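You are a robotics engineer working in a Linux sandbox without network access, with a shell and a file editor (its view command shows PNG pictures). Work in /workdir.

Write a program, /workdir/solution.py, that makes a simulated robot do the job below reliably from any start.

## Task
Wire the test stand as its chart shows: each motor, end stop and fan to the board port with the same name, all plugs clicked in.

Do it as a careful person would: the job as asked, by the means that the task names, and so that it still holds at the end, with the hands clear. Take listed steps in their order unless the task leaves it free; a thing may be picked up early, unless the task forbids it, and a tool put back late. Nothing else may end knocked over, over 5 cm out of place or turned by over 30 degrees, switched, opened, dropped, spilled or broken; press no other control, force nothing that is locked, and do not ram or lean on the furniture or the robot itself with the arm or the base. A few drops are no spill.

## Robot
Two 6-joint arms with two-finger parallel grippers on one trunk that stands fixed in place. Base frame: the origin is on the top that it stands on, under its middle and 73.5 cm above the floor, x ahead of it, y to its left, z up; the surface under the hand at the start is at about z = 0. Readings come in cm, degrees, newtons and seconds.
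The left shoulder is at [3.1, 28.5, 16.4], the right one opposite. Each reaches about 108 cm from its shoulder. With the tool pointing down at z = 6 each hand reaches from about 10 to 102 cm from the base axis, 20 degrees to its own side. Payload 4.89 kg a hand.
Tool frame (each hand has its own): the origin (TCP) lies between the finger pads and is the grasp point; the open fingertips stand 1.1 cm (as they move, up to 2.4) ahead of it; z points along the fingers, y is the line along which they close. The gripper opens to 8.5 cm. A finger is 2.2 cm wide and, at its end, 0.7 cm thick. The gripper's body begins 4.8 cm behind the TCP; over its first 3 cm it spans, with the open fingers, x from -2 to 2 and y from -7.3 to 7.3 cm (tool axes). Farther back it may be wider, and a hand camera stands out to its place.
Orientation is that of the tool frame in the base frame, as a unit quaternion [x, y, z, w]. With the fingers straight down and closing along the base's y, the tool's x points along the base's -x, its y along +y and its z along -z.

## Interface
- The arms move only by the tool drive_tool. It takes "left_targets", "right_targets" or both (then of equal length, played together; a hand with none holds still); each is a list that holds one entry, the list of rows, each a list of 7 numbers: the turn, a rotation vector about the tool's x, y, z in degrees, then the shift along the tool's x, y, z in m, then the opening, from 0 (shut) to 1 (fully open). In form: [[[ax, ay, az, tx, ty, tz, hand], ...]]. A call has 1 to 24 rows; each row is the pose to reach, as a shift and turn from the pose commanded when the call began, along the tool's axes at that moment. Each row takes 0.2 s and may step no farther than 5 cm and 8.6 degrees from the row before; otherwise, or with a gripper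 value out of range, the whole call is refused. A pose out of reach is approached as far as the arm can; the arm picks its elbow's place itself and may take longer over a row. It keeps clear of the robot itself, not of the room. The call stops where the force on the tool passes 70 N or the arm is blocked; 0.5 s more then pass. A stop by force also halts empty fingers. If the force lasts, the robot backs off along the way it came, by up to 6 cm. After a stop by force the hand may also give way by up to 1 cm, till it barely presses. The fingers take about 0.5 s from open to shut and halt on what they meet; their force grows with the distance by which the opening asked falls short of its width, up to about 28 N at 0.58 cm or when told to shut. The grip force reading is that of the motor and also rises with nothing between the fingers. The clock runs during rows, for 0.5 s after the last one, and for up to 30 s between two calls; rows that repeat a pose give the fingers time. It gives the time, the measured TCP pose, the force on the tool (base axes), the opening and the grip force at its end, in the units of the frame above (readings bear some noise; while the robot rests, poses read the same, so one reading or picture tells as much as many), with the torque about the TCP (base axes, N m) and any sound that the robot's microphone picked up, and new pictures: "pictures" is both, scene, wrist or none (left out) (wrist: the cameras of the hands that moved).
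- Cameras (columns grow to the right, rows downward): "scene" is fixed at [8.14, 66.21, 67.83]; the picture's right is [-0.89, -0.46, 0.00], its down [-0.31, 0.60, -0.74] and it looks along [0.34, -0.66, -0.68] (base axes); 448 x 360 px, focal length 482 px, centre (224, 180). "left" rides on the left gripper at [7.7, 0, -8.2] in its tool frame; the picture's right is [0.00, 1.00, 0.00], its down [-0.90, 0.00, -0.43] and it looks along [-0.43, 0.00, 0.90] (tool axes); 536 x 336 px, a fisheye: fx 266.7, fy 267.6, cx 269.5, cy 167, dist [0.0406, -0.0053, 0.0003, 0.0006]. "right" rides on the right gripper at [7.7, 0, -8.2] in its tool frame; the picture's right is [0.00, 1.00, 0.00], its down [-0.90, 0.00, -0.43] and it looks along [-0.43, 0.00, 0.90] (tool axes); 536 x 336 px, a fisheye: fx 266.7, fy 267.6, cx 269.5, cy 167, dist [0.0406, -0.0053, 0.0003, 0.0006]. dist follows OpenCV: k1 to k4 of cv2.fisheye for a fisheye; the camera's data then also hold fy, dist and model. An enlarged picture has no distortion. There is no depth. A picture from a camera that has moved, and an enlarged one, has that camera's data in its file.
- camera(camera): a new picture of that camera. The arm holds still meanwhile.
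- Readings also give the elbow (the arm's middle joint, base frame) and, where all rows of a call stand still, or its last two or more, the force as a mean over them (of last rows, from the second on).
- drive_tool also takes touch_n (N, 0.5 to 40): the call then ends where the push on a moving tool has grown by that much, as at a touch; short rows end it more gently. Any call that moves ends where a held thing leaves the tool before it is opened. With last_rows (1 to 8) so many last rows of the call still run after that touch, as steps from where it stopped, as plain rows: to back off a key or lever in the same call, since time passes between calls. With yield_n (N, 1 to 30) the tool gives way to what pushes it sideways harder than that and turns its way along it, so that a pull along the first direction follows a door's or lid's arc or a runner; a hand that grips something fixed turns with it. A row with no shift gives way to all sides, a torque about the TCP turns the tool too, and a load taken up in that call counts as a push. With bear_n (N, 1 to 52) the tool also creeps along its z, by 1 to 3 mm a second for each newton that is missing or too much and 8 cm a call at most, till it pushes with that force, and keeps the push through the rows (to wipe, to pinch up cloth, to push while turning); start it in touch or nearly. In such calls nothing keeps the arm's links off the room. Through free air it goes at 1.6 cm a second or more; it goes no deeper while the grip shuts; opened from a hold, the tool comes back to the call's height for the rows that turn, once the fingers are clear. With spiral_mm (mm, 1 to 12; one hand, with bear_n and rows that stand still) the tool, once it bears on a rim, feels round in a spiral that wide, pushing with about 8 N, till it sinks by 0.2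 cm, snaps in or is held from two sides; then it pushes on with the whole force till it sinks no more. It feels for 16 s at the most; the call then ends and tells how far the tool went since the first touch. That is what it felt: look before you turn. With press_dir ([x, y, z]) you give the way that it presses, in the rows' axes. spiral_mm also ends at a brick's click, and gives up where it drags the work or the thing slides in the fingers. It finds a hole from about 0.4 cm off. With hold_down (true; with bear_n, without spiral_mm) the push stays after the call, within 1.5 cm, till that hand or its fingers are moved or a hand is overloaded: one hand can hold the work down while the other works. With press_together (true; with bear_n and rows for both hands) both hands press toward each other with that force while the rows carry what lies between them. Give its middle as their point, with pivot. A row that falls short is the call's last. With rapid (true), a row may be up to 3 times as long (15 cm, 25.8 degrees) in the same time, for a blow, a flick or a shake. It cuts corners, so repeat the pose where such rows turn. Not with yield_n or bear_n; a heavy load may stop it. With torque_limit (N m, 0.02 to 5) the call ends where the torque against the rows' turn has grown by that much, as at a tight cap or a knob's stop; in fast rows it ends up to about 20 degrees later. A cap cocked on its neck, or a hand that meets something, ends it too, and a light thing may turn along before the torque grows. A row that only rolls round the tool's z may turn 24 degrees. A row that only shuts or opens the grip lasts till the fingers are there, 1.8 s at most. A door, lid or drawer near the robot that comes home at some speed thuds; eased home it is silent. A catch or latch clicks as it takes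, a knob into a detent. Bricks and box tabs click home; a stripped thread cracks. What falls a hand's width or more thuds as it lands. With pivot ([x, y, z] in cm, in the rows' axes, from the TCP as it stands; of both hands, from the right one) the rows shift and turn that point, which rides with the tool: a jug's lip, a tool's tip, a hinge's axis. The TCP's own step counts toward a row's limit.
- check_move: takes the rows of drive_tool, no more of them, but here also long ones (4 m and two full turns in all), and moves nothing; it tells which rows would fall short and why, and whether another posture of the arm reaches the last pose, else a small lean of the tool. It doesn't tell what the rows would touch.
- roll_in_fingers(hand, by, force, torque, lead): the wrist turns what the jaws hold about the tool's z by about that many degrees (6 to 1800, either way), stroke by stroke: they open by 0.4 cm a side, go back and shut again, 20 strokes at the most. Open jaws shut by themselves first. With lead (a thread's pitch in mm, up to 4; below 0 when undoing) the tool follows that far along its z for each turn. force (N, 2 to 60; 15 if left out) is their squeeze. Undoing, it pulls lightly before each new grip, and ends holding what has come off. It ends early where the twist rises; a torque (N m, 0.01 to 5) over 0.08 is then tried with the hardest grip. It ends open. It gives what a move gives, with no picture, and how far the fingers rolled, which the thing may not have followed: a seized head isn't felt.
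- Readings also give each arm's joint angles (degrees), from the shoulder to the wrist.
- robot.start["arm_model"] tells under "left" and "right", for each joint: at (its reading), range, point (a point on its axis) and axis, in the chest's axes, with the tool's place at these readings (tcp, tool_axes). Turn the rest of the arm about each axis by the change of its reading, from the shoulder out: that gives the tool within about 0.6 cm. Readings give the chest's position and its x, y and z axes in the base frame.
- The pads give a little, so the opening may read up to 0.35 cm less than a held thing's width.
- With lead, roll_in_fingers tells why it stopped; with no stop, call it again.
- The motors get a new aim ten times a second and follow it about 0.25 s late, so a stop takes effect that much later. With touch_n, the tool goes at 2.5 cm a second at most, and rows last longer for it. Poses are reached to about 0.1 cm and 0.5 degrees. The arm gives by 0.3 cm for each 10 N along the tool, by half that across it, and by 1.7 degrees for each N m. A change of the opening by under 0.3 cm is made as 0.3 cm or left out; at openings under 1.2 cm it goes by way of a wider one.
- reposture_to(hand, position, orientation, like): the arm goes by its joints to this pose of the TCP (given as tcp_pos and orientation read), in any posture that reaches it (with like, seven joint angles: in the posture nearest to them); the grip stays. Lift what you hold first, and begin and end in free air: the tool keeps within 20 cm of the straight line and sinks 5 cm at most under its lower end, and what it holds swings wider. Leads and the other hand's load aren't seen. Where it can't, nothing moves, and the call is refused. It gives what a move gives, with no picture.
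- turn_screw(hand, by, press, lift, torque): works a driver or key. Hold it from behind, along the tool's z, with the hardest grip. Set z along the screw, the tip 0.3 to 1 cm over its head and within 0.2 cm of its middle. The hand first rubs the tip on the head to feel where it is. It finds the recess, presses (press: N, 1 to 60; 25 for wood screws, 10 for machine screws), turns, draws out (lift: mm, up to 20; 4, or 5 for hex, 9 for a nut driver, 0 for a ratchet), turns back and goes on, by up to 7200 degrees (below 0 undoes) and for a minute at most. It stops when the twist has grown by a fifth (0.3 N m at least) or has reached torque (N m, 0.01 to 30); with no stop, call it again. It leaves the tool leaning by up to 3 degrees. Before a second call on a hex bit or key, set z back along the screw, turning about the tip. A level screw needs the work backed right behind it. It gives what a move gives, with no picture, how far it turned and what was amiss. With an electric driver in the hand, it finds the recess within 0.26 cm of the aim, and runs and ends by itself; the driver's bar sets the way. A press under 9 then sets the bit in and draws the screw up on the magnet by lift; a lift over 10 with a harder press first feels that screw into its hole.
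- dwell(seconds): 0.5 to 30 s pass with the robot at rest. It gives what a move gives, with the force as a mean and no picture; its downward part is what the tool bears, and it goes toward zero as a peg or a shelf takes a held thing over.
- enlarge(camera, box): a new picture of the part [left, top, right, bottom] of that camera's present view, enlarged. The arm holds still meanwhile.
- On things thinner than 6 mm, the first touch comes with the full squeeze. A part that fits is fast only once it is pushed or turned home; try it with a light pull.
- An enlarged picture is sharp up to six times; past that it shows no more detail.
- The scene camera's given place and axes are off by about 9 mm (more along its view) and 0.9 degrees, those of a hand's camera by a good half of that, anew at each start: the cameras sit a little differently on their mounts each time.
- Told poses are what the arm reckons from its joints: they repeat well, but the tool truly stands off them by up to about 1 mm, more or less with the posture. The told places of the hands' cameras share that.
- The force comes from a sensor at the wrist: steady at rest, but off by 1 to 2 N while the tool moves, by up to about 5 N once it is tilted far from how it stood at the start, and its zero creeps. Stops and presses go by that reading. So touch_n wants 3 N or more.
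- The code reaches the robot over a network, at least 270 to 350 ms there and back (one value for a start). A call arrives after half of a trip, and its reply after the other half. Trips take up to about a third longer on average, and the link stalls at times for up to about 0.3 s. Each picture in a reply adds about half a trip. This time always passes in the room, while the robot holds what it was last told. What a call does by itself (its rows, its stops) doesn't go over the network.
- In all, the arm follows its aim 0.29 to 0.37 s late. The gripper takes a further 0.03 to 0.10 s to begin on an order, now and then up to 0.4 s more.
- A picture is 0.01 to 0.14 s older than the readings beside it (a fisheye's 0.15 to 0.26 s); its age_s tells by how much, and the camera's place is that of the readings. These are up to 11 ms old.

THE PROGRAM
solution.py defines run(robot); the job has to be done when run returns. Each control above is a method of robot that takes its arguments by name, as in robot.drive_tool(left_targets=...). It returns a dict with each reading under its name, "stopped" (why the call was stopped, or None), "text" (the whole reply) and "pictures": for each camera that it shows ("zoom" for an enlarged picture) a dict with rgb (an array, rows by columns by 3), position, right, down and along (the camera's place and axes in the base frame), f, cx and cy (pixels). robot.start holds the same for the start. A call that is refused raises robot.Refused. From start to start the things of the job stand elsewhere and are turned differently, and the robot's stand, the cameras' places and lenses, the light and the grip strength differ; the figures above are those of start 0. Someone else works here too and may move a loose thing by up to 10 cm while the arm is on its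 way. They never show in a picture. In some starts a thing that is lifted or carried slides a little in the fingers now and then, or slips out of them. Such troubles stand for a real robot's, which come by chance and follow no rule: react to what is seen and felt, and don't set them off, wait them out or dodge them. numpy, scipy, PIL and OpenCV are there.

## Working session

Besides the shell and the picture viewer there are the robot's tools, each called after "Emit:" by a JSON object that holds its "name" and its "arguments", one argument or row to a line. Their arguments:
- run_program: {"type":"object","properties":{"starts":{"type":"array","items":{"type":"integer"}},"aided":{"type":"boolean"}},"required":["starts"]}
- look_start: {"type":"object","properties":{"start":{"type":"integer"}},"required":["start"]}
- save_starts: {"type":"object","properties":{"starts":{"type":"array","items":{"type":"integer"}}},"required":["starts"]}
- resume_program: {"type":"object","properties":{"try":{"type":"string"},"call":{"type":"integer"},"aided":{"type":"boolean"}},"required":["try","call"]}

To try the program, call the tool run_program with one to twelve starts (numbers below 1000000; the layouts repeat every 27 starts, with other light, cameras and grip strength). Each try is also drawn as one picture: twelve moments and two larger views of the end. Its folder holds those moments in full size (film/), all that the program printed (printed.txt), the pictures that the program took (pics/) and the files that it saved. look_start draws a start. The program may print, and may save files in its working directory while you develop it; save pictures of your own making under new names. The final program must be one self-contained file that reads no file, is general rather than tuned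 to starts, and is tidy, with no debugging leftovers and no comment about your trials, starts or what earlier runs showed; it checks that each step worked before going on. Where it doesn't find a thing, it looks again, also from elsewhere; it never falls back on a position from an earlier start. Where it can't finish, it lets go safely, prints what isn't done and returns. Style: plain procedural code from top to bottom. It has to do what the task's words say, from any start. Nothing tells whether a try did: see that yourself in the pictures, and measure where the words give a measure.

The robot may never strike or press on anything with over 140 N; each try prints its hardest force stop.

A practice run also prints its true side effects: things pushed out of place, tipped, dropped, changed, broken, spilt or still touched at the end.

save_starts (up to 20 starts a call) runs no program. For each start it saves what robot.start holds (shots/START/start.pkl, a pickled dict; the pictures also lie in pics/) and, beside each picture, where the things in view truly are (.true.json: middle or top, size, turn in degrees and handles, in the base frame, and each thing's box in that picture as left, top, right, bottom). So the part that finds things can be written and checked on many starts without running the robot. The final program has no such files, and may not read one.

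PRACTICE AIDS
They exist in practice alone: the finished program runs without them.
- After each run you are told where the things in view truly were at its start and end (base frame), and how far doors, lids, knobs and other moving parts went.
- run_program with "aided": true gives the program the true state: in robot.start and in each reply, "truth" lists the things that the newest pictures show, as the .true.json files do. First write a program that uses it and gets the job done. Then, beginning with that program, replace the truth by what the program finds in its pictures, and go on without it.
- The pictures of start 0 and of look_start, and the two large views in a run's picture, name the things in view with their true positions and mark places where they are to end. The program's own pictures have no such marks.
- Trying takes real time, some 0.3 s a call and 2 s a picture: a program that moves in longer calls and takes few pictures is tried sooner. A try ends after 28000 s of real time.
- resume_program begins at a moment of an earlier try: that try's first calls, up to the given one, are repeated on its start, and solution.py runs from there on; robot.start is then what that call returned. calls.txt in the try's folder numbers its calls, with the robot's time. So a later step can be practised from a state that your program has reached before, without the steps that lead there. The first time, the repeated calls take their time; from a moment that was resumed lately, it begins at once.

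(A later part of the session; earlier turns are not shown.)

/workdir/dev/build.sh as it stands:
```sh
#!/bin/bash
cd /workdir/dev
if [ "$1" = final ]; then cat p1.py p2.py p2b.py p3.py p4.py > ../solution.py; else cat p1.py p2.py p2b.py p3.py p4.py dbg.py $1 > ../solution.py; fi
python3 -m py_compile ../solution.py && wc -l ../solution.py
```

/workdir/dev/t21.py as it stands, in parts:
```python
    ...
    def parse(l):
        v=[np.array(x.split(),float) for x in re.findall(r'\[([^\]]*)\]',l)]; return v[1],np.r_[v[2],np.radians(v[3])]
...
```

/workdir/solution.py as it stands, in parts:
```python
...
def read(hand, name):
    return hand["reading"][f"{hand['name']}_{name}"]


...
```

```bash
cd /workdir; sed -n 1,380p dev/p4.py
```

```text
# ---------------------------------------------------------------- picking up

def survey(hand, plugged, aside):
    """A view of the half of the top that this hand serves, and the leads in it."""
    def robot_body(ground):
        x, y = np.moveaxis(in_base_frame(hand, ground), -1, 0)
        return (x < 16.5) & (abs(y) > 31) | (x < 7) & (abs(y) < 9)

    axes = tool_axes(0, -13)
    place = np.array([-17.5, (14 + aside) * hand["half"], 46])
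    travel(hand, (place - axes @ CAMERA_PLACE, axes), FULL_OPENING)
    cams = [look(hand, column, 108, 216) for column in (174, 364)]
    view = overhead(cams, (-42, place[1] - 38), (2, place[1] + 38), 0.08, robot_body)
    return view, find_leads(view, plugged)


def look_closely(hand, colour, *poses):
    """A close view of some plugs and their poses there, or None if one has gone."""
    middle, axes = np.mean(poses, 0)[:2], tool_axes(np.clip(poses[0][2], -45, 45), -5)
    move(hand, (np.array([max(middle[0], -28), middle[1], 25]) - axes @ CAMERA_PLACE, axes))
    view = overhead([look_at(hand, np.array([*middle, 0]), 130)], middle - 7, middle + 7, 0.04)
    poses, qualities = zip(*[fit_plug(view, colour, pose, 0.8 / len(poses)) for pose in poses])
    return (view, *poses) if min(qualities) > 0.45 else None


def pinch_pose(point, yaw, lean, clearance):
    """The tool's pose with the fingertips over a point and their lowest corner so far above the top."""
    axes = tool_axes(yaw, lean)
    tip = np.array([*point[:2], clearance + FINGER_WIDTH / 2 * abs(np.sin(np.radians(lean)))])
    return tip - FINGERTIP * axes[:, 2], axes


def plug_pinch(pose, clearance=0.14):
    return pinch_pose(placed(pose, np.array([-0.35, 0, 0]))[0], pose[2], LEAN, clearance)


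def raised(pose, height):
    return pose[0] + height * UP, pose[1]


def clears_stand(pose):
    """Whether the fingers, the knuckles, the camera and the wrist keep off the stand and its chart."""
    parts = (((-1.1, 1.1), 1.9, FINGERTIP), ((-1.5, 1.5), 4.0, -1.5), ((-2, 2), 6.5, -4.8), ((4, 10), 3, -6.7), ((-6, 6), 6, -24))
    x, y, z = (pose[0] + np.array([[x, y, z] for xs, half, z in parts for x in xs for y in (-half, half)]) @ pose[1].T).T
    return bool(((x < -0.7) | (x < 4) & (z > np.where(abs(y) < 11, 7, 11))).all())


def can_pinch(hand, *poses):
    return all(map(clears_stand, poses)) and in_reach(hand, raised(poses[0], 12), *poses, raised(poses[-1], 12))


def pinch(hand, pose, opening, short):
    """Comes down on a pose and shuts the fingers. Gives the width held, or 0 if they were stopped more than `short` above it."""
    if not move(hand, rise(hand, 14), *turning(hand, raised(pose, 12)), raised(pose, 3.5), opening=opening):
        return 0.0
    trim(hand, *raised(pose, 3.5))
    if not move(hand, pose, touch_n=4) and hand["aim"][0][2] > pose[0][2] + short:
        return 0.0
    move(hand, opening=0)
    return read(hand, "gripper_width")


def let_go(hand):
    """Opens the fingers and lifts them clear, giving way to a cord that clings to them."""
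    narrow = np.clip(read(hand, "gripper_width") + 0.9, 1.5, FULL_OPENING)
    move(hand, opening=narrow)
    for opening in (narrow, max(narrow, 4.0)):
        for _ in range(3):
            if shift(hand, np.array([-0.2, 0, 2.6]), opening=opening, touch_n=4):
                break
            way = 2.5 * unit(force(hand) * [1, 1, 0.5])
            shift(hand, np.array([min(way[0], -2.5 - hand["aim"][0][0]), *way[1:]]), touch_n=4)
    move(hand, rise(hand, 14))


def take_plug(hand, view, pose, opening=2.3):
    """Gives the width held, and the grip: the plug's middle in the tool's frame, and the lean that holds it level."""
    beside = placed(pose, lattice(np.arange(-1.6, 1.0, 0.15), (-1.8, -1.6, -1.4, -1.2, -1.0, 1.0, 1.2, 1.4, 1.6, 1.8), (-0.4,)))
    width = pinch(hand, plug_pinch(pose, 0.42 if shows(view, "thing", beside).max() > 0.75 else 0.14), opening, 0.5)
    place, axes = tool_pose(hand)
    return width, ((np.array([*pose[:2], BODY[2]]) - place) @ axes * [1, 0, 1], LEAN)


def holding(grip, centre, yaw=0.0, roll=0.0):
    """The tool's pose that puts the held plug level at a place and heading."""
    axes = tool_axes(yaw, grip[1], roll)
    return np.array(centre) - axes @ grip[0], axes


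def set_down(hand, grip):
    place, axes = hand["aim"]
    shift(hand, (BODY[2] + 0.15 - (place + axes @ grip[0])[2]) * UP, touch_n=4)


def free_spot(view, near):
    """A bare place on the top close to a point."""
    spots = lattice(np.arange(-20, -6.5), near[1] + np.arange(-6, 6.5), [0])[0]
    clutter = sample(cv2.GaussianBlur(view["maps"]["thing"], (0, 0), 2.2 / view["pixel"]), project(view, spots))
    return spots[(clutter + 0.008 * np.linalg.norm(spots[:, :2] - near, axis=1)).argmin(), :2]


def roll_over(hand, grip, pose):
    """Lifts a lead by a plug that lay on its side, and lowers it with the plug tipped, so that both fall flat."""
    x, y, yaw = pose
    for height, inward, roll in itertools.product((24, 12), (0, 5), (52, -52)):
        spot = [np.clip(x, -24, -9), y - inward * np.sign(y)]
        stops = [holding(grip, [x, y, 4], yaw), holding(grip, [*spot, height], yaw),
                 holding(grip, [*spot, height], yaw, roll), holding(grip, [*spot, 2], yaw, roll)]
        if can_pinch(hand, *stops):
            return move(hand, *stops, touch_n=5) or set_down(hand, grip)


# ---------------------------------------------------------------- plugging in

def nose_depth(hand, grip):
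    place, axes = tool_pose(hand)
    return (place + axes @ grip[0])[0] + NOSE_END


def line_up(hand, colour, grip, port):
    """Holds a plug just before a port and looks at both. Gives the grip as it is seen and the port's mouth, or None."""
    for _ in range(3):
        trim(hand, *holding(grip, [-NOSE_END - STAND_OFF, port, PORT_Z]))
        place, axes = tool_pose(hand)
        cam = look(hand, 269, 235, 120)
        pose, quality = fit_held(cam, colour, place + axes @ grip[0])
        lean = grip[1] + pose[3] - 2
        if quality < 0.6 or not -4 < lean < 40:
            return None
        settled = abs(max(lean, 4) - grip[1]) < 5
        grip = (pose[:3] + 0.035 * UP - place) @ axes, max(lean, 4)
        if settled:
            mouth, shown = fit_port(cam, colour, port)
            return grip, mouth if shown > 0.45 else np.array([0, port, PORT_Z])
    return None


def push_on(hand, grip, hardest):
    """Pushes a plug on in short steps and eases off. Gives "clicked", "blocked" at the mouth, "stuck" inside, or "nothing"."""
    heard(hand, "snap")
    depths, outcome = 2 * [nose_depth(hand, grip)], None
    while outcome is None:
        shift(hand, np.array([0.25, 0, 0]), pace=0.5)
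        depths.append(nose_depth(hand, grip))
        push = -force(hand)[0]
        if heard(hand, "snap"):
            outcome = "clicked"
        elif push > 17 and depths[-1] < min(0.45, depths[-3] + 0.08):
            outcome = "blocked"
        elif push > hardest or depths[-1] > 1.25 or len(depths) > 20:
            outcome = "stuck" if push > 15 else "nothing"
    shift(hand, np.array([force(hand)[0] / STIFFNESS, 0, 0]))
    return outcome


def press_home(hand, port):
    """Presses on the back of the plug in a port with the fingers astride its cord. Gives whether it sits home."""
    place, axes = plug_pinch(np.array([-BODY[0], port, 0]), PORT_Z - BODY[2] + 0.14)
    corner = np.array([-FINGER_WIDTH / 2, 0, FINGERTIP])
    behind = place - [2.9, 0, 0], axes
    move(hand, rise(hand, 14), raised(behind, 5), opening=2.0)
    move(hand, behind, touch_n=4)
    move(hand, opening=1.0)
    grip = corner + [BODY[0], 0, 0] @ axes, LEAN
    move(hand, (place - [1.7, 0, 0], axes), pace=1.0, touch_n=4)
    outcome = push_on(hand, grip, 42)
    home = outcome == "clicked" or outcome == "stuck" and nose_depth(hand, grip) > 0.6
    shift(hand, np.array([-0.6, 0, 0]))
    let_go(hand)
    return home


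def insert(hand, colour, grip, port):
    """From just before a port, pushes the held plug in. Gives how that went, and the grip."""
    outcome = "blocked"
    for dither in (0, 0.1, -0.15):
        lined = line_up(hand, colour, grip, port)
        if lined is None:
            break
        grip, mouth = lined
        before = holding(grip, mouth + [-NOSE_END - 0.3, 0, dither])
        move(hand, before, pace=0.5, touch_n=4)
        trim(hand, *before)
        outcome = push_on(hand, grip, 32)
        if outcome != "blocked":
            break
        grip = grip[0] - [nose_depth(hand, grip) - 0.05, 0, 0] @ before[1], grip[1]
        shift(hand, np.array([-STAND_OFF, 0, 0]), pace=1.0)
    return outcome, grip


def bring_home(hand, view, colour, grip, port, route):
    """Takes the held plug along a route to a port. Gives whether it clicked in; if not, it is laid down again."""
    stops = [holding(grip, point) for point in route + [(-5, port, 4.2), (-NOSE_END - STAND_OFF, port, PORT_Z)]]
    outcome, spot = None, None
    if move(hand, rise(hand, 6), *stops, touch_n=7) and read(hand, "gripper_width") > 1:
        outcome, grip = insert(hand, colour, grip, port)
        spot = free_spot(view, (-10, port))
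    if outcome not in ("clicked", "stuck") and read(hand, "gripper_width") > 1:
        if spot is not None:
            move(hand, holding(grip, [-5, port, PORT_Z]), holding(grip, [*spot, 4]), touch_n=12)
        set_down(hand, grip)
    let_go(hand)
    return outcome == "clicked" or outcome == "stuck" and press_home(hand, port)


def plug_in(hand, view, end, port, route):
    """Picks up a loose plug and puts it in a port. Gives whether it clicked in."""
    close = look_closely(hand, end["colour"], end["pose"])
    if close is None:
        return False
    width, grip = take_plug(hand, *close)
    if abs(width - 2 * BODY[1]) < 0.08:
        return bring_home(hand, view, end["colour"], grip, port, route)
    if 1 < width < 2:
        roll_over(hand, grip, close[1])
    let_go(hand)
    return False


def plug_afresh(hand, view, colour, port, route):
    """Pulls a plug out of its port and brings it back by a route. Gives whether the port has its plug after that."""
    width = pinch(hand, plug_pinch(np.array([-BODY[0], port, 0]), PORT_Z - BODY[2] + 0.14), 2.3, 0.3)
    for _ in range(14 if abs(width - 2 * BODY[1]) < 0.08 else 0):
        place, axes = tool_pose(hand)
        shift(hand, np.array([-0.25, 0, 0]), pace=0.5)
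        if heard(hand, "pop"):
            grip = ([-BODY[0], port, PORT_Z] - place) @ axes * [1, 0, 1], LEAN
            shift(hand, np.array([-3.0, 0, 0]), pace=1.0)
            return bring_home(hand, view, colour, grip, port, route)
        if place[0] < -BODY[0] - 1.7:
            break
    let_go(hand)
    return press_home(hand, port)


# ---------------------------------------------------------------- making room

def depth_in(points, outlines):
    """How far points lie inside the deepest of some outlines; below 0 outside of them all."""
    depth = np.full(points.shape[:-1], -99.0)
    for outline in outlines:
        sides = ConvexHull(outline[:, :2]).equations
        depth = np.maximum(depth, -(points[..., :2] @ sides[:, :2].T + sides[:, 2]).max(-1))
    return depth


def distance(points, others):
    return cKDTree(others).query(points)[0]


def plug_points(ends):
    poses = np.array([end["pose"] for end in ends if end["port"] is None] + [[99.0, 0, 0]])
    return placed(poses, lattice((-1, 0, 1, 1.7), (-0.55, 0.55), (0,))).reshape(-1, 3)[:, :2]


def finely(path):
    return np.linspace(path[:-1], path[1:], 5, endpoint=False).transpose(1, 0, 2).reshape(-1, 3)


def covered(view, lead, other):
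    """For each millimetre along a lead's cord, whether another lead lies over it there; of two alike, whether they meet."""
    fine = finely(lead["path"])
    apart = np.minimum(distance(fine, finely(other["path"])), distance(fine[:, :2], plug_points(other["ends"])) - 0.3)
    if other["colour"] == lead["colour"]:
        return apart < 0.3
    own, others = (shows(view, which["colour"], fine) for which in (lead, other))
    return (apart < 0.4) & (own < 0.5 * others) & (others > 0.35)


def cord_points(leads):
    return np.vstack([np.full((1, 2), 99.0)] + [lead["path"][:, :2] for lead in leads])


def loose_ends(view, leads):
    """Each loose plug with its lead, its cord's path from there, the lead's other end, and what else lies about."""
    ends = []
    for lead in leads:
        others = [other for other in leads if other is not lead]
        around = {"cords": cord_points(others), "anchored": cord_points(itertools.filterfalse(is_loose, others)),
                  "plugs": plug_points([end for other in others for end in other["ends"]])}
        under = np.any([covered(view, lead, other) & is_loose(other) for other in others] + [finely(lead["path"])[:, 2] < 0], 0)
        for way in (1, -1):
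            (end, partner), path = lead["ends"][::way], lead["path"][::way]
            if end["port"] is None:
                ends.append(dict(end, **around, lead=lead, colour=lead["colour"], path=path[:, :2], partner=partner,
                                 pinned=any(covered(view, lead, other).any() for other in others),
                                 free=0.1 * np.argmax(np.r_[under[::way], True])))
    return ends


def hemmed_in(end):
    """Whether a cord crosses a loose plug, or another plug lies where the fingers must go."""
    def within(points, half_length, half_width):
        return (abs((points - end["pose"][:2]) @ turn("z", end["pose"][2])[:2, :2]) < [half_length, half_width]).all(1).any()

    return (within(np.vstack([end["cords"], end["path"][10:]]), 1.8, 0.8)
            or within(np.vstack([end["plugs"], plug_points([end["partner"]])]), 1.7, 1.85))


def off_robot(hand, points):
    """How far points are from the robot's trunk and from its arms' feet."""
    feet = [(hand["robot"].start["arm_model"][name]["point"][0][:2], 10.5) for name in SIDE] + [((0, 0), 7)]
    return np.min([np.linalg.norm(in_base_frame(hand, points) - place, axis=-1) - radius for place, radius in feet], 0)


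def out_of_reach(hand, points):
    """Whether plugs at these points would be hard to get at, with the camera behind them."""
    x, y = in_base_frame(hand, points).T
    return ((points[:, 0] > -6) | (x < 13) | (abs(points[:, 1]) > 35) | (abs(y) > 10 + 1.05 * x)
            | (off_robot(hand, points - [10, 0]) < 2.5))


def place_cost(hand, end, points, keep_off):
    """How bad it would be for a plug to lie at these points."""
    return (15 * ramp(depth_in(points, keep_off), -3.5, 0) + 12 * out_of_reach(hand, points)
            + 5 * ramp(distance(points, end["cords"]), 3.0, 1.5) + 7 * ramp(distance(points, end["plugs"]), 3.5, 2.0))


def move_cost(hand, end, moves, keep_off):
    """What each (x, y, twist) of a lead's end costs, wherever it is pinched; that counts in the lead's other plug."""
    pose, partner, steps = end["pose"], end["partner"], moves[:, :2]
    length, backward = np.linalg.norm(steps, axis=1), unit(end["path"][20] - pose[:2])
    swing = np.degrees(np.arctan2(steps @ [backward[1], -backward[0]], 10))
    askew = abs(wrap(pose[2] + 0.5 * moves[:, 2] + 0.6 * swing))
    cost = (0.12 * length + 3 * ramp(length, 5, 2) + 20 * (length < 2) + 4 * ramp(askew, 45, 150) + 6 * ramp(askew, 90, 180)
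            + 0.015 * abs(moves[:, 2]) + 8 * ramp(steps @ backward, end["free"] - 2, end["free"] + 3))
    if partner["port"] is None:
        apart, legs = partner["pose"][:2] - pose[:2], end["path"][-21] - end["path"][20]
        across = unit(legs - legs @ backward * backward)
        other = partner["pose"][:2] + (np.linalg.norm(apart) < 8) * np.outer(steps @ backward, backward)
        cost += 0.4 * place_cost(hand, end, other, keep_off) + 6 * np.maximum(steps @ across - (apart @ across - 3.0), 0)
    return cost


def lead_grip(end, k):
    """Where to pinch a lead: for k above 0 at that point of its cord's path, at 0 by its plug, and below 0 further forward.

    A cord is taken a little off its middle if a finger must get in beside another one.
    """
    path, pose = end["path"], end["pose"]
    if k <= 0:
        return np.array([*placed(pose, np.array([-0.6 * k, 0, 0]))[0, :2], pose[2]])
    along, others = unit(path[k - 2] - path[k + 2]), np.vstack([end["cords"], path[k + 9:]])
    away = path[k] - others[np.linalg.norm(others - path[k], axis=1).argmin()]
    aside = 0.3 * (np.linalg.norm(away) < 1.7) * unit(away - away @ along * along)
    return np.array([*(path[k] + aside), np.degrees(np.arctan2(along[1], along[0]))])


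def grip_cost(view, end, k, grip, opening):
    """What speaks against pinching a lead at its k-th grip."""
    room = np.outer((-1, 1), opening / 2 + np.array([0, 0.35, 0.7])).ravel()
    fingers = placed(grip, lattice(np.arange(-1.3, 1.4, 0.2), room, (-0.4,)))
    crowded = shows(view, "thing", fingers).max() + shows(view, "unseen", fingers).max()
    if k <= 0:
        return 2 * crowded + 99 * (hemmed_in(dict(end, pose=grip)) or not end["seen"]) - 0.25 * k
    path = end["path"]
    shown = shows(view, end["colour"], np.c_[path[k - 2:k + 3], np.full(5, CORD_RADIUS)]).mean()
    neighbour = distance(path[k - 2:k + 3], np.vstack([end["cords"], path[k + 9:]])).min()
    return 0.5 + 0.06 * k + 8 * crowded + 6 * ramp(shown, 0.5, 0.2) + 8 * ramp(neighbour, 1.1, 0.7)


def plan_drag(hand, view, end, keep_off, tried):
    """Where to pinch a plug or its cord, and where to take it so that the plug lies free and outside some outlines.

    Gives the cheapest plan that is in reach, or None.
    """
    path, pose, port = end["path"], end["pose"], end["partner"]["port"]
    twists = (0,) if abs(pose[2]) < 75 else (0, -35, 35, -70, 70)
    moves = np.array(list(itertools.product(np.arange(-22.5, 9.1, 1.5), np.arange(-10.5, 10.6, 1.5), twists)))
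    steps, turns = moves[:, :2], turn("z", moves[:, 2:])[:, :2, :2]
    length, shares = np.linalg.norm(steps, axis=1), np.linspace(0.1, 1, 10)[:, None, None]
    common, plans = move_cost(hand, end, moves, keep_off), []
    for k in (-2, 0, *range(4, 35, 2)):
        grip, opening = lead_grip(end, k), 1.5 if k > 0 else 2.3
        plug = grip[:2] + steps + turns @ (pose - grip)[:2]
        fingers_way, plug_way = grip[:2] + shares * steps, pose[:2] + shares * (plug - pose[:2])
        cost = (common + place_cost(hand, end, plug, keep_off) + grip_cost(view, end, k, grip, opening)
```

```bash
cd /workdir; sed -n 380,730p dev/p4.py
```

```text
        cost = (common + place_cost(hand, end, plug, keep_off) + grip_cost(view, end, k, grip, opening)
                + max(k, 0) * (0.002 * abs(moves[:, 2]) + 0.012 * np.linalg.norm(steps - length[:, None] * unit((grip - pose)[:2]), axis=1))
                + 12 * (distance(fingers_way, end["anchored"]) < 1.3).any(0) + 5 * (distance(plug_way, end["cords"]) < 0.7)[2:].any(0)
                + length * (0.2 * (distance(fingers_way, end["cords"]) < 1.3) + 0.4 * (distance(fingers_way, end["plugs"]) < 1.8)
                            + 0.3 * (distance(plug_way, end["plugs"]) < 1.2)).mean(0)
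                + sum(2 + 3 * past["failed"] for past in tried if past["colour"] == end["colour"] and abs(past["k"] - k) < 4))
        if port is not None:
            cost += 10 * np.maximum(np.linalg.norm(fingers_way[-1] - [-3, port], axis=1) - (CORD_LENGTH - k / 2 - 6), 0)
        plans += [{"cost": cost[i], "colour": end["colour"], "k": k, "grip": grip, "move": moves[i], "opening": opening}
                  for i in np.argsort(cost)[:3]]
    for plan in sorted(plans, key=lambda plan: plan["cost"]):
        grip, clearance = plan["grip"], 0.04 if plan["k"] > 0 else 0.4
        for facing in sorted(wrap(grip[2] + np.array([0, 180])), key=abs):
            poses = pinch_pose(grip, facing, 0, clearance), pinch_pose(grip + plan["move"], facing + plan["move"][2], 0, clearance + 0.1)
            if plan["cost"] < 60 and can_pinch(hand, *poses):
                return dict(plan, poses=poses)
    return None


def drag(hand, plan, lift):
    """Pinches a cord or a plug, lifts it and draws it over the top. Gives whether it got there."""
    start, end = plan["poses"]
    held = pinch(hand, start, plan["opening"], 1.25) > 0.1
    arrived = held and move(hand, raised(start, lift), raised(end, min(lift, 5)), touch_n=4)
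    if held and not arrived:
        back = (start[0] - hand["aim"][0]) * [1, 1, 0]
        shift(hand, min(np.linalg.norm(back), 3) * unit(back))
    if held:
        shift(hand, (end[0][2] - hand["aim"][0][2]) * UP, touch_n=4)
    let_go(hand)
    return arrived


# ---------------------------------------------------------------- laying the leads apart

def pair_pose(first, second):
    """The pose midway between two plugs, and how far the second is from the first along it, across it and in heading."""
    twist = wrap(second[2] - first[2])
    pose = np.array([*(first + second)[:2] / 2, wrap(first[2] + twist / 2)])
    return pose, abs(np.array([*((second - first)[:2] @ turn("z", pose[2])[:2, :2]), twist]))


def pair_play(lead, others):
    """How much wider than a lead's two plugs the fingers may open to take both, or None if they can't."""
    pose, apart = pair_pose(*(end["pose"] for end in lead["ends"]))
    along, across = abs((plug_points([end for other in others for end in other["ends"]]) - pose[:2]) @ turn("z", pose[2])[:2, :2]).T
    room = across[along < 1.9].min(initial=99) - apart[1] / 2 - BODY[1] - FINGER_THICKNESS
    side_by_side = all(end["seen"] for end in lead["ends"]) and (apart < [1.1, 5.8, 35]).all()
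    held_down = distance(plug_points(lead["ends"]), cord_points(itertools.filterfalse(is_loose, others))).min() < 0.8
    return min(2 * room, 1.2) if side_by_side and room > 0.25 and not held_down else None


def footprint(lead):
    """Points along a loose lead from nose to nose."""
    first, last = (placed(end["pose"], np.array([[NOSE_END, 0, 0], [0, 0, 0]]))[0] for end in lead["ends"])
    return np.vstack([first, lead["path"][np.linspace(0, len(lead["path"]) - 1, 22).astype(int)], last[::-1]])[:, :2]


def plugs_of(points):
    return points[..., [0, 1, -2, -1], :]


def gap(first, second):
    """The least distance between two sets of points; one of them may be a stack of sets."""
    return (distance(first, second) if second.ndim == 2 else distance(second, first)).min(-1)


def clash(first, goal, later):
    """How much a lead hinders one that is wired before it and then ends up at a goal; all as footprints."""
    swept = np.concatenate([first + share * (goal - first) for share in (0.25, 0.5, 0.75, 1)], -2)
    return (10 * ramp(gap(first, later), 2.4, 1.0) + 5 * ramp(gap(plugs_of(first), plugs_of(later)), 4.5, 2.2)
            + 4 * ramp(gap(swept, plugs_of(later)), 2.8, 0.8) + 2 * ramp(gap(swept, later), 1.5, 0.5))


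def weigh_berths(hand, view, lead, job, bows):
    """A lead's footprint as it lies and at each place that it might be carried to, with those places and their own costs."""
    points, (pose, _) = footprint(lead), pair_pose(*(end["pose"] for end in lead["ends"]))
    berth = np.array(BERTHS[abs(job)]) * [1, np.sign(job)]
    poses = np.array([pose, *itertools.product(np.arange(-28, -6.9, 1.5), berth[1] + np.arange(-15, 15.1, 1.5), range(-36, 37, 12))])
    points = poses[:, None, :2] + (points - pose[:2]) @ turn("z", poses[:, 2:] - pose[2])[:, :2, :2].transpose(0, 2, 1)
    astray = (out_of_reach(hand, poses[:, :2]) | (off_robot(hand, points).min(1) < 1.5) | (abs(points[..., 1]).max(1) > 38)
              | (shows(view, "unseen", np.insert(points, 2, 0, axis=2)).mean(1) > 0.1))
    costs = (12 * ramp(depth_in(plugs_of(points), bows).max(1), -2, 0.3) + 2 * ramp(depth_in(points, bows).max(1), -1, 1)
             + 0.1 * np.linalg.norm(poses[:, :2] - berth, axis=1) + 0.02 * abs(poses[:, 2]))
    costs[1:] += 4 + 50 * astray[1:]
    return {"lead": lead, "job": job, "poses": poses, "points": points, "costs": costs}


def best_carries(queue, moved, depth, known):
    """The gain of the best few carries, and those as (lead's number in the queue, its place's number)."""
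    best = 0, []
    for k, item in enumerate(queue):
        if depth and item["play"] and k not in moved and item["below"] <= moved.keys():
            costs = item["costs"].copy()
            for j, other in enumerate(queue):
                key, points = (k, j, moved.get(j, 0)), other["points"][moved.get(j, 0)]
                if j != k and key not in known:
                    known[key] = clash(item["points"], item["goal"], points) if k < j else clash(points, other["goal"], item["points"])
                costs += known.get(key, 0) * queue[min(j, k)]["weight"]
            place = 1 + costs[1:].argmin()
            gain, later = best_carries(queue, {**moved, k: place}, depth - 1, known)
            best = max(best, (0.95 * gain + costs[0] - costs[place], [(k, place)] + later))
    return best


def plan_carry(hand, view, leads, jobs, plugged, bows, carried):
    """The next lead to lift off the others or out of their way, with the place for it; or None."""
    queue, left = [], list(leads)
    for job in jobs + [-y * hand["half"] for y in BERTHS]:
        lead = lead_for(job, left, plugged)
        if lead is not None and is_loose(lead):
            left = [other for other in left if other is not lead]
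            queue.append(weigh_berths(hand, view, lead, job, bows + [bow(item["job"]) for item in queue if item["job"] in jobs]))
    for item in queue:
        lead, job = item["lead"], item["job"]
        others = [other for other in leads if other is not lead]
        port = natural_port({"path": lead["path"][:, :2]}, job)
        item["goal"] = bow(port)[np.linspace(0, 64, item["points"].shape[1]).astype(int), :2]
        item["below"] = {next((j for j, it in enumerate(queue) if it["lead"] is other), -1) for other in others if covered(view, lead, other).any()}
        item["play"] = pair_play(lead, others) if job in jobs or (lead["path"][:, 1] * hand["half"]).max() > -4 else None
        item["weight"] = 1.0 if job in jobs else 0.3
        item["costs"][1:] += 3 * carried.count(job)
    known = {}
    for _ in range(12):
        carries = best_carries(queue, {}, 3, known)[1]
        if not carries:
            return None
        item, place = queue[carries[0][0]], carries[0][1]
        if not can_pinch(hand, plug_pinch(item["poses"][0])):
            item["play"] = None
        elif can_pinch(hand, plug_pinch(item["poses"][0]), plug_pinch(item["poses"][place])):
            return dict(item, goal=item["poses"][place])
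        else:
            item["costs"][1:] += 50 * (np.linalg.norm((item["poses"][1:] - item["poses"][place]) / [3, 3, 20], axis=1) < 1)
    return None


def carry(hand, plan):
    """Takes a lead by both plugs, tilts its loop up, and lays it down at its new place. Gives whether it got there."""
    lead, goal = plan["lead"], plan["goal"]
    close = look_closely(hand, lead["colour"], *(end["pose"] for end in lead["ends"]))
    if close is None:
        return False
    pose, apart = pair_pose(*close[1:])
    width, grip = take_plug(hand, close[0], pose, min(apart[1] + 2 * BODY[1] + plan["play"], FULL_OPENING))
    tilted, short_of_goal = (grip[0], LEAN - 22), placed(goal, np.array([-1.0, 0, 0]))[0]
    arrived = abs(width - 4 * BODY[1]) < 0.3 and move(
        hand, holding(grip, [*pose[:2], 2], pose[2]), holding(tilted, [*pose[:2], 7], pose[2]),
        holding(tilted, [*short_of_goal[:2], 7], goal[2]), holding(grip, [*goal[:2], 2], goal[2]), touch_n=6)
    if read(hand, "gripper_width") > 1 and width > 1:
        set_down(hand, grip)
    let_go(hand)
    return arrived


# ---------------------------------------------------------------- the job

def natural_port(end, job):
    """Of a job's two ports, the one that this plug reaches without putting a loop in its cord."""
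    x, y = (end["path"] - end["path"][0]).T
    return (min if x[:-1] @ y[1:] < y[:-1] @ x[1:] else max)(job, MATE[job])


def lead_for(job, leads, plugged):
    """The lead that is begun for a job, else the loose one that lies nearest to where it is wanted, else None."""
    side, colour = np.sign(job), dict(PORTS)[job]
    if {job, MATE[job]} & plugged:
        return next((lead for lead in leads if any(end["port"] in (job, MATE[job]) for end in lead["ends"])), None)
    jobs = [y for y in BOARD_Y if y * side > 0 and dict(PORTS)[y] == colour and not {y, MATE[y]} & plugged]
    loose = [lead for lead in leads if is_loose(lead) and lead["colour"] == colour]
    loose = sorted(loose, key=lambda lead: -side * lead["path"][:, 1].mean())[:len(jobs)]
    return loose[0 if abs(job) == max(map(abs, jobs)) else -1] if loose else None


def buried(end, bows):
    """Whether a plug of a loose lead lies among the bows."""
    return is_loose(end["lead"]) and depth_in(end["pose"][:2], bows) > -1


def trouble(hand, end, bows, tried):
    """What speaks against taking a plug where it lies; 0 if nothing does."""
    pose = end["pose"]
    return (4 * (not end["seen"]) + 2 * hemmed_in(end) + 1.2 * buried(end, bows) + 8 * (not can_pinch(hand, plug_pinch(pose)))
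            + 0.6 * sum(past["k"] == 0 and np.linalg.norm((past["grip"] - pose)[:2]) < 1.5 for past in tried))


def next_plug(hand, ends, job, bows, tried):
    """Of a lead's loose ends the one to go on with, its port, its trouble, and the end that is to blame for that."""
    ways = []
    for end in ends:
        own = trouble(hand, end, bows, tried)
        if end["partner"]["port"] is not None:
            return end, MATE[end["partner"]["port"]], own, end
        other, port = next(other for other in ends if other is not end), natural_port(end, job)
        others = 1.2 * buried(other, bows)
        spread = (other["pose"][1] - port) * np.sign(MATE[port] - port)
        ways.append((own + 4 * ramp(spread, 12, -2), end, port, max(own, others), end if own >= others else other))
    return min(ways, key=lambda way: way[0])[1:]


def hanging_routes(view, x, y, port):
    """Ways to a port on which a lead is lifted till it hangs free, and is laid down afresh; the best one first."""
    trailing, routes = np.array([-5, 5 * np.sign(MATE[port] - port)]), []
    spot = free_spot(view, trailing + [-14, (port + MATE[port]) / 2]) - trailing
    for height, limit in itertools.product(HANGING_HEIGHTS, (30, 22, 18, 15, 12, 8)):
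        up, down = np.clip([(x - 3, y), spot], [-20, -limit], [0, limit])
        routes.append([(*up, 12), (*up, height), (*down, min(height, 36)), (*down, 20), (-8, port, 6)])
    return routes


def first_in_reach(hand, x, y, routes):
    """The first of some routes that the arm can follow from a place, else the last one."""
    for route in routes[:-1]:
        points = np.array([(x, y, 14), (x, y, CARRYING_HEIGHT), *route])
        points = np.linspace(points[:-1], points[1:], 3, endpoint=False).transpose(1, 0, 2).reshape(-1, 3)
        if in_reach(hand, *[raised(plug_pinch(np.array([*point[:2], 0])), point[2] - BODY[2]) for point in [*points, route[-1]]]):
            return route
    return routes[-1]


def plain_routes(x, y, port):
    """The straight way to a port, and one that keeps nearer to the stand."""
    return [[(-8, port, CARRYING_HEIGHT)], [(max(x, -8), y, CARRYING_HEIGHT), (-7, port, CARRYING_HEIGHT)]]


def plan_route(hand, view, end, port, bows):
    """Points through which a plug is carried, so that the other one of its lead gets neither caught nor twisted."""
    x, y, yaw = end["pose"]
    routes = []
    if is_loose(end["lead"]):
        ahead = max(-12 - x, 0)
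        lane = end["partner"]["pose"][:2] + np.outer(np.linspace(0, ahead + 3, 6), [1, 0])
        if depth_in(lane, bows).max() < -1.5:
            routes = [[(x + ahead, y, CARRYING_HEIGHT), (-9, port, CARRYING_HEIGHT)]]
        else:
            routes = [[(turn_x, port, CARRYING_HEIGHT)] for turn_x in (-16, -13, -10.5) if turn_x > x]
        if end["pinned"] or abs(yaw) > 80:
            routes = hanging_routes(view, x, y, port) + routes
    return first_in_reach(hand, x, y, routes + plain_routes(x, y, port))


def make_way(hand, view, leads, ends, jobs, plugged, bows, tried):
    """A plan to draw back a plug that lies where the next job's lead has to go, or None."""
    taken = [lead_for(job, leads, plugged) for job in jobs]
    sweeps = [np.vstack([bow(job)] + ([] if lead is None else [lead["path"]])) for job, lead in zip(jobs, taken)]
    for end in sorted(ends, key=lambda end: -end["pose"][0]):
        place = end["pose"][:2]
        in_the_way = depth_in(place, sweeps[:1]) > 0.3 or depth_in(place, [bow(jobs[0])]) > -1.5
        if in_the_way and end["seen"] and is_loose(end["lead"]) and end["lead"] is not taken[0] and not buried(end, bows):
            before = next((k for k, lead in enumerate(taken) if lead is end["lead"]), len(taken))
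            plan = plan_drag(hand, view, end, bows + sweeps[:before], tried)
            if plan and plan["cost"] < 13:
                return plan
    return None


def set_free(hand, view, culprit, ends, bows, tried):
    """A plan to draw a plug that can't be taken, or the plug beside it, to a better place; or None."""
    near = [end for end in ends if end is culprit or hemmed_in(culprit) and np.linalg.norm((end["pose"] - culprit["pose"])[:2]) < 2.6]
    plans = [plan_drag(hand, view, end, bows if is_loose(end["lead"]) else [], tried) for end in near]
    return min(filter(None, plans), key=lambda plan: plan["cost"], default=None)


def wire_side(hand, plugged):
    """Wires the half of the stand that this hand serves, making room where that is needed."""
    order = [y * hand["half"] for y in BERTHS]
    tries, cleared, tried, carried, job = dict.fromkeys(order, 0), dict.fromkeys(order, 0), [], [], None
    for _ in range(70):
        if heard(hand, "pop"):
            plugged -= {y for y in sorted(plugged) if y * hand["half"] > -2 and not press_home(hand, y)}
        jobs = sorted([job for job in order if not {job, MATE[job]} <= plugged and tries[job] < 20],
                      key=lambda job: (tries[job] // 10, not {job, MATE[job]} & plugged))
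        if not jobs:
            return
        tried = tried if job == jobs[0] else []
        job, count = jobs[0], tries[jobs[0]] % 10
        view, leads = survey(hand, plugged, (0, 0, 0, 5, 0, 0, -5, 0, 0, -20)[count])
        if "pop" in hand["sounds"]:
            continue
        ends, lead = loose_ends(view, leads), lead_for(job, leads, plugged)
        bows = [other["path"] for other in leads if all(end["port"] is not None for end in other["ends"])]
        own = [end for end in ends if end["lead"] is lead]
        if not own:
            tries[job] += 3
            continue
        if is_loose(lead) and cleared[job] < 8:
            cleared[job] += 1
            plan = plan_carry(hand, view, leads, jobs, plugged, bows, carried)
            if plan:
                carry(hand, plan)
                carried.append(plan["job"])
                continue
            plan = make_way(hand, view, leads, ends, jobs, plugged, bows, tried)
            if plan:
                tried.append(dict(plan, failed=not drag(hand, plan, 2)))
                continue
        tries[job] += 1
        begun = own[0]["partner"]["port"]
        if begun is not None and count in (5, 9):
            route = first_in_reach(hand, -5, begun, hanging_routes(view, -5, begun, begun) + plain_routes(-5, begun, begun))
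            if not plug_afresh(hand, view, lead["colour"], begun, route):
                plugged.remove(begun)
            tried = []
            continue
        end, port, risk, culprit = next_plug(hand, own, job, bows, tried)
        drags = max(count - sum("poses" not in past for past in tried), 0)
        plan = set_free(hand, view, culprit, ends, bows, tried) if risk > 0.7 + 0.3 * drags else None
        if plan:
            shaken_out = count in (3, 7) and is_loose(lead) and depth_in(lead["path"], bows).max() < -1
            tried.append(dict(plan, failed=not drag(hand, plan, 20 if shaken_out else 2 if count < 5 else 5)))
        elif risk < 4 and plug_in(hand, view, end, port, plan_route(hand, view, end, port, bows)):
            plugged.add(port)
            tries[job], tried, carried = 0, [], []
        else:
            tried.append({"colour": end["colour"], "k": 0, "grip": end["pose"], "failed": True})


def run(robot):
    hands = {side: new_hand(robot, name) for name, side in SIDE.items()}
    plugged, stand = set(), None
    # Each half is served by the arm across from it, which has the most room there; the near arm tries what is left.
    for arm, half in itertools.product((-1, 1, -1), (1, -1)):
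        if all(y in plugged for y, _ in PORTS if y * half > 0):
            continue
        hand = hands[arm * half]
        hand["half"] = half
        if not park(hands[-arm * half]):
            continue
        unpark(hand)
        stand = find_stand(hand) if stand is None else stand
        if stand is None:
            continue
        if not hand["measured"]:
            stand = measure_stand(hand, stand)
        try:
            if hand["measured"]:
                wire_side(hand, plugged)
        except robot.Refused as refusal:
            print(f"The {hand['name']} arm refused a call: {refusal}")
            if hand["opening"] == 0:
                shift(hand, min(3.0 - hand["aim"][0][2], 0) * UP, touch_n=4)
                let_go(hand)
        travel(hand, swung(hand, 0), FULL_OPENING)
    missing = [name for name, y in zip(CHART, BOARD_Y) if not {y, MATE[y]} <= plugged]
    print("Not wired: " + ", ".join(missing) if missing else "All leads are wired and clicked in.")
```

View /workdir/start0/pics/000_scene.png

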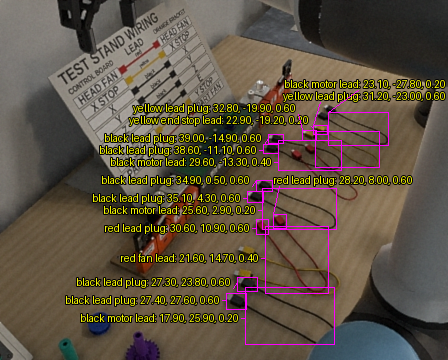

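```bash
cd /workdir; diff dev/p4_032.py dev/p4.py; grep -h calibrate runs/032_*/log.txt | cut -c1-70; cat dev/sm.py; cat dev/lg.py
```

```text
13c13
<     move(hand, rise(hand, 14), *turning(hand, (place - axes @ CAMERA_PLACE, axes)), opening=FULL_OPENING)
---
>     travel(hand, (place - axes @ CAMERA_PLACE, axes), FULL_OPENING)
86c86
< def holding(grip, centre, yaw=0.0):
---
> def holding(grip, centre, yaw=0.0, roll=0.0):
88c88
<     axes = tool_axes(yaw, grip[1])
---
>     axes = tool_axes(yaw, grip[1], roll)
103a104,114
> def roll_over(hand, grip, pose):
>     """Lifts a lead by a plug that lay on its side, and lowers it with the plug tipped, so that both fall flat."""
>     x, y, yaw = pose
>     for height, inward, roll in itertools.product((24, 12), (0, 5), (52, -52)):
>         spot = [np.clip(x, -24, -9), y - inward * np.sign(y)]
>         stops = [holding(grip, [x, y, 4], yaw), holding(grip, [*spot, height], yaw),
>                  holding(grip, [*spot, height], yaw, roll), holding(grip, [*spot, 2], yaw, roll)]
>         if can_pinch(hand, *stops):
>             return move(hand, *stops, touch_n=5) or set_down(hand, grip)
> 
> 
205a217,218
>     if 1 < width < 2:
>         roll_over(hand, grip, close[1])
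497c510
<         elif can_pinch(hand, plug_pinch(item["poses"][place])):
---
>         elif can_pinch(hand, plug_pinch(item["poses"][0]), plug_pinch(item["poses"][place])):
577,580c590,595
< def first_in_reach(hand, routes, port):
<     """The first of some routes that the arm can follow, else the straight way to a port."""
<     for route in routes:
<         if in_reach(hand, *[raised(plug_pinch(np.array([*point[:2], 0])), point[2] - BODY[2]) for point in route]):
---
> def first_in_reach(hand, x, y, routes):
>     """The first of some routes that the arm can follow from a place, else the last one."""
>     for route in routes[:-1]:
>         points = np.array([(x, y, 14), (x, y, CARRYING_HEIGHT), *route])
>         points = np.linspace(points[:-1], points[1:], 3, endpoint=False).transpose(1, 0, 2).reshape(-1, 3)
>         if in_reach(hand, *[raised(plug_pinch(np.array([*point[:2], 0])), point[2] - BODY[2]) for point in [*points, route[-1]]]):
582c597,602
<     return [(-8, port, CARRYING_HEIGHT)]
---
>     return routes[-1]
> 
> 
> def plain_routes(x, y, port):
>     """The straight way to a port, and one that keeps nearer to the stand."""
>     return [[(-8, port, CARRYING_HEIGHT)], [(max(x, -8), y, CARRYING_HEIGHT), (-7, port, CARRYING_HEIGHT)]]
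598c618
<     return first_in_reach(hand, routes, port)
---
>     return first_in_reach(hand, x, y, routes + plain_routes(x, y, port))
659c679
<             route = first_in_reach(hand, hanging_routes(view, -5, begun, begun), begun)
---
>             route = first_in_reach(hand, -5, begun, hanging_routes(view, -5, begun, begun) + plain_routes(-5, begun, begun))
665,666c685,686
<         failures = sum(past["failed"] for past in tried)
<         plan = set_free(hand, view, culprit, ends, bows, tried) if risk > 0.7 + 0.2 * (count + failures) else None
---
>         drags = max(count - sum("poses" not in past for past in tried), 0)
>         plan = set_free(hand, view, culprit, ends, bows, tried) if risk > 0.7 + 0.3 * drags else None
686c706,707
<         park(hands[-arm * half])
---
>         if not park(hands[-arm * half]):
>             continue
701c722
<         move(hand, rise(hand, 30), opening=FULL_OPENING)
---
>         travel(hand, swung(hand, 0), FULL_OPENING)
calibrate [ 43.  -10.9   0.    0. ] [ 43.41 -11.99   0.04  -0.03] [-0.
calibrate [ 43.41 -11.99   0.04  -0.03] [ 43.5  -11.9   -0.03   0.06] 
calibrate [42.5 -2.1  0.   0.5] [43.36 -2.12  0.05 -0.2 ] [ 0.01  0.66
calibrate [43.36 -2.12  0.05 -0.2 ] [43.42 -2.01 -0.02  0.17] [ 0.42 -
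calibrate [43.85 -2.55  0.    0.  ] [43.37 -2.08  0.04 -0.21] [ 0.26 -
calibrate [43.37 -2.08  0.04 -0.21] [43.5  -2.2  -0.02 -0.6 ] [ 0.61  
calibrate [42.85 -1.1   0.    0.5 ] [43.51 -2.05  0.02 -0.17] [-0.24  
calibrate [43.51 -2.05  0.02 -0.17] [43.5  -1.95  0.02  0.2 ] [ 0.27 -
calibrate [43.5  7.5  0.   0. ] [43.41  7.86  0.03 -0.07] [ 0.46 -0.36
calibrate [43.41  7.86  0.03 -0.07] [43.38  8.08 -0.    0.18] [ 0.68 -
calibrate [42.85 -6.4   0.    0.  ] [43.48 -7.07 -0.01 -0.27] [-0.22  
calibrate [43.48 -7.07 -0.01 -0.27] [43.51 -6.86  0.04  0.16] [ 0.14  
calibrate [42.65 -2.1   0.    0.  ] [43.42 -2.07 -0.   -0.09] [-0.08 -
calibrate [43.42 -2.07 -0.   -0.09] [43.35 -2.03 -0.04 -0.02] [ 0.18 -
calibrate [ 42.85 -12.     0.    -0.5 ] [ 43.42 -12.18   0.    -0.23] 
calibrate [ 43.42 -12.18   0.    -0.23] [ 43.48 -12.04  -0.01  -0.1 ] 
calibrate [43.   -2.75  0.   -0.5 ] [43.43 -2.04 -0.01 -0.12] [ 0.4   
calibrate [43.43 -2.04 -0.01 -0.12] [43.3  -1.89 -0.04  0.2 ] [ 0.19  
calibrate [43.2  -2.25  0.    0.  ] [43.43 -2.04  0.05 -0.29] [ 0.1  -
calibrate [43.43 -2.04  0.05 -0.29] [43.36 -1.87 -0.03  0.19] [ 0.29  
calibrate [43.15 -1.8   0.   -0.5 ] [43.38 -2.1   0.04 -0.28] [-0.07 -
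calibrate [43.38 -2.1   0.04 -0.28] [43.42 -2.03  0.08  0.04] [-0.28  
calibrate [43.   -1.25  0.    0.  ] [43.37 -2.1   0.05 -0.18] [-0.79  
calibrate [43.37 -2.1   0.05 -0.18] [43.36 -1.91  0.    0.21] [ 0.75 -
import sys,glob,re
for d in sorted(glob.glob(f'/workdir/runs/{sys.argv[1]}_start*'),key=lambda d:int(d.split('start')[1])):
    t=open(d+'/log.txt').read()
    print(d.split('start')[1],'surveys',len(re.findall(r'^#',t,re.M)),*[f'{k}:{t.count(k)}' for k in ('CARRY','PEEL','DRAG','FAILED','blocked','stuck','AFRESH','ROLL','NOHANG','LASTROUTE','was blocked','pop','thud','gone','Traceback') if k in t],t.strip().split('\n')[-1][:30])
import sys,re
d=sys.argv[1]; lo=int(sys.argv[2]) if len(sys.argv)>2 else 0; hi=int(sys.argv[3]) if len(sys.argv)>3 else 9999
full=len(sys.argv)>4
t=open(f'/workdir/runs/{d}/log.txt').read()
for blk in re.split(r'\n(?=#|calibrate|Not wired|All leads|Traceback)',t):
    m=re.match(r'#(\d+)',blk)
    if not m:
        if lo==0 and not (blk.startswith('calib') and float(blk.split('\n')[0].split()[-1])>0.85): print(blk[:1500].strip())
        continue
    n=int(m.group(1))
    if not lo<=n<=hi: continue
    out=[f'#{n}']
    ls=blk.split('\n'); bad=full or 'FAILED' in blk or 'blocked' in blk or 'stuck' in blk
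    if full: out=[ls[0]]
    for l in ls[1:]:
        l=l.strip()
        if l.startswith('plan'):
            if full or 'None' in l: out.append(l)
        elif l.startswith('job'):
            if bad or 'DRAG' in blk: out.append('j'+l[4:])
        elif l.startswith('PLUG'): out.append('P'+l[5]+l[l.index(' ',5):])
        elif l.startswith('DRAG'): out.append('D'+l[4:])
        elif l.startswith('stop'):
            k='touch' if 'force on the tool changed' in l else 'short' if 'None' in l else l[5:60]
            v=re.findall(r'\[([^\]]*)\]',l)
            if bad or k!='touch': out.append(k+'@'+','.join(f'{float(x):.1f}' for x in v[-2].split()))
        elif l.startswith('pinch'):
            if bad or min(abs(float(l.split()[1])-w) for w in (1.41,2.81,0.28))>0.045: out.append('w'+l.split()[1])
        elif l.startswith('held'):
            if bad or abs(float(l.split()[3][1:]))>6: out.append('h'+l[5:])
        elif l.startswith('port'):
            if bad: out.append(l)
        elif l.startswith('push'):
            p=l.split('[')[0].split()[1:]
            out.append(p[-2].replace('!snap','!') if 'snap' in l and not full else ' '.join(p))
        elif l=='FAILED': out.append('XX')
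        else: out.append(l)
    print(' '.join(out))
```

```bash
cd /workdir; dev/build.sh; cp dev/p4.py dev/p4_033.py; python3 -c "
import ast,sys
ast.parse(open('solution.py').read())
import importlib.util
"; python3 -m pyflakes solution.py 2>/dev/null | head
```

```text
1559 ../solution.py
```

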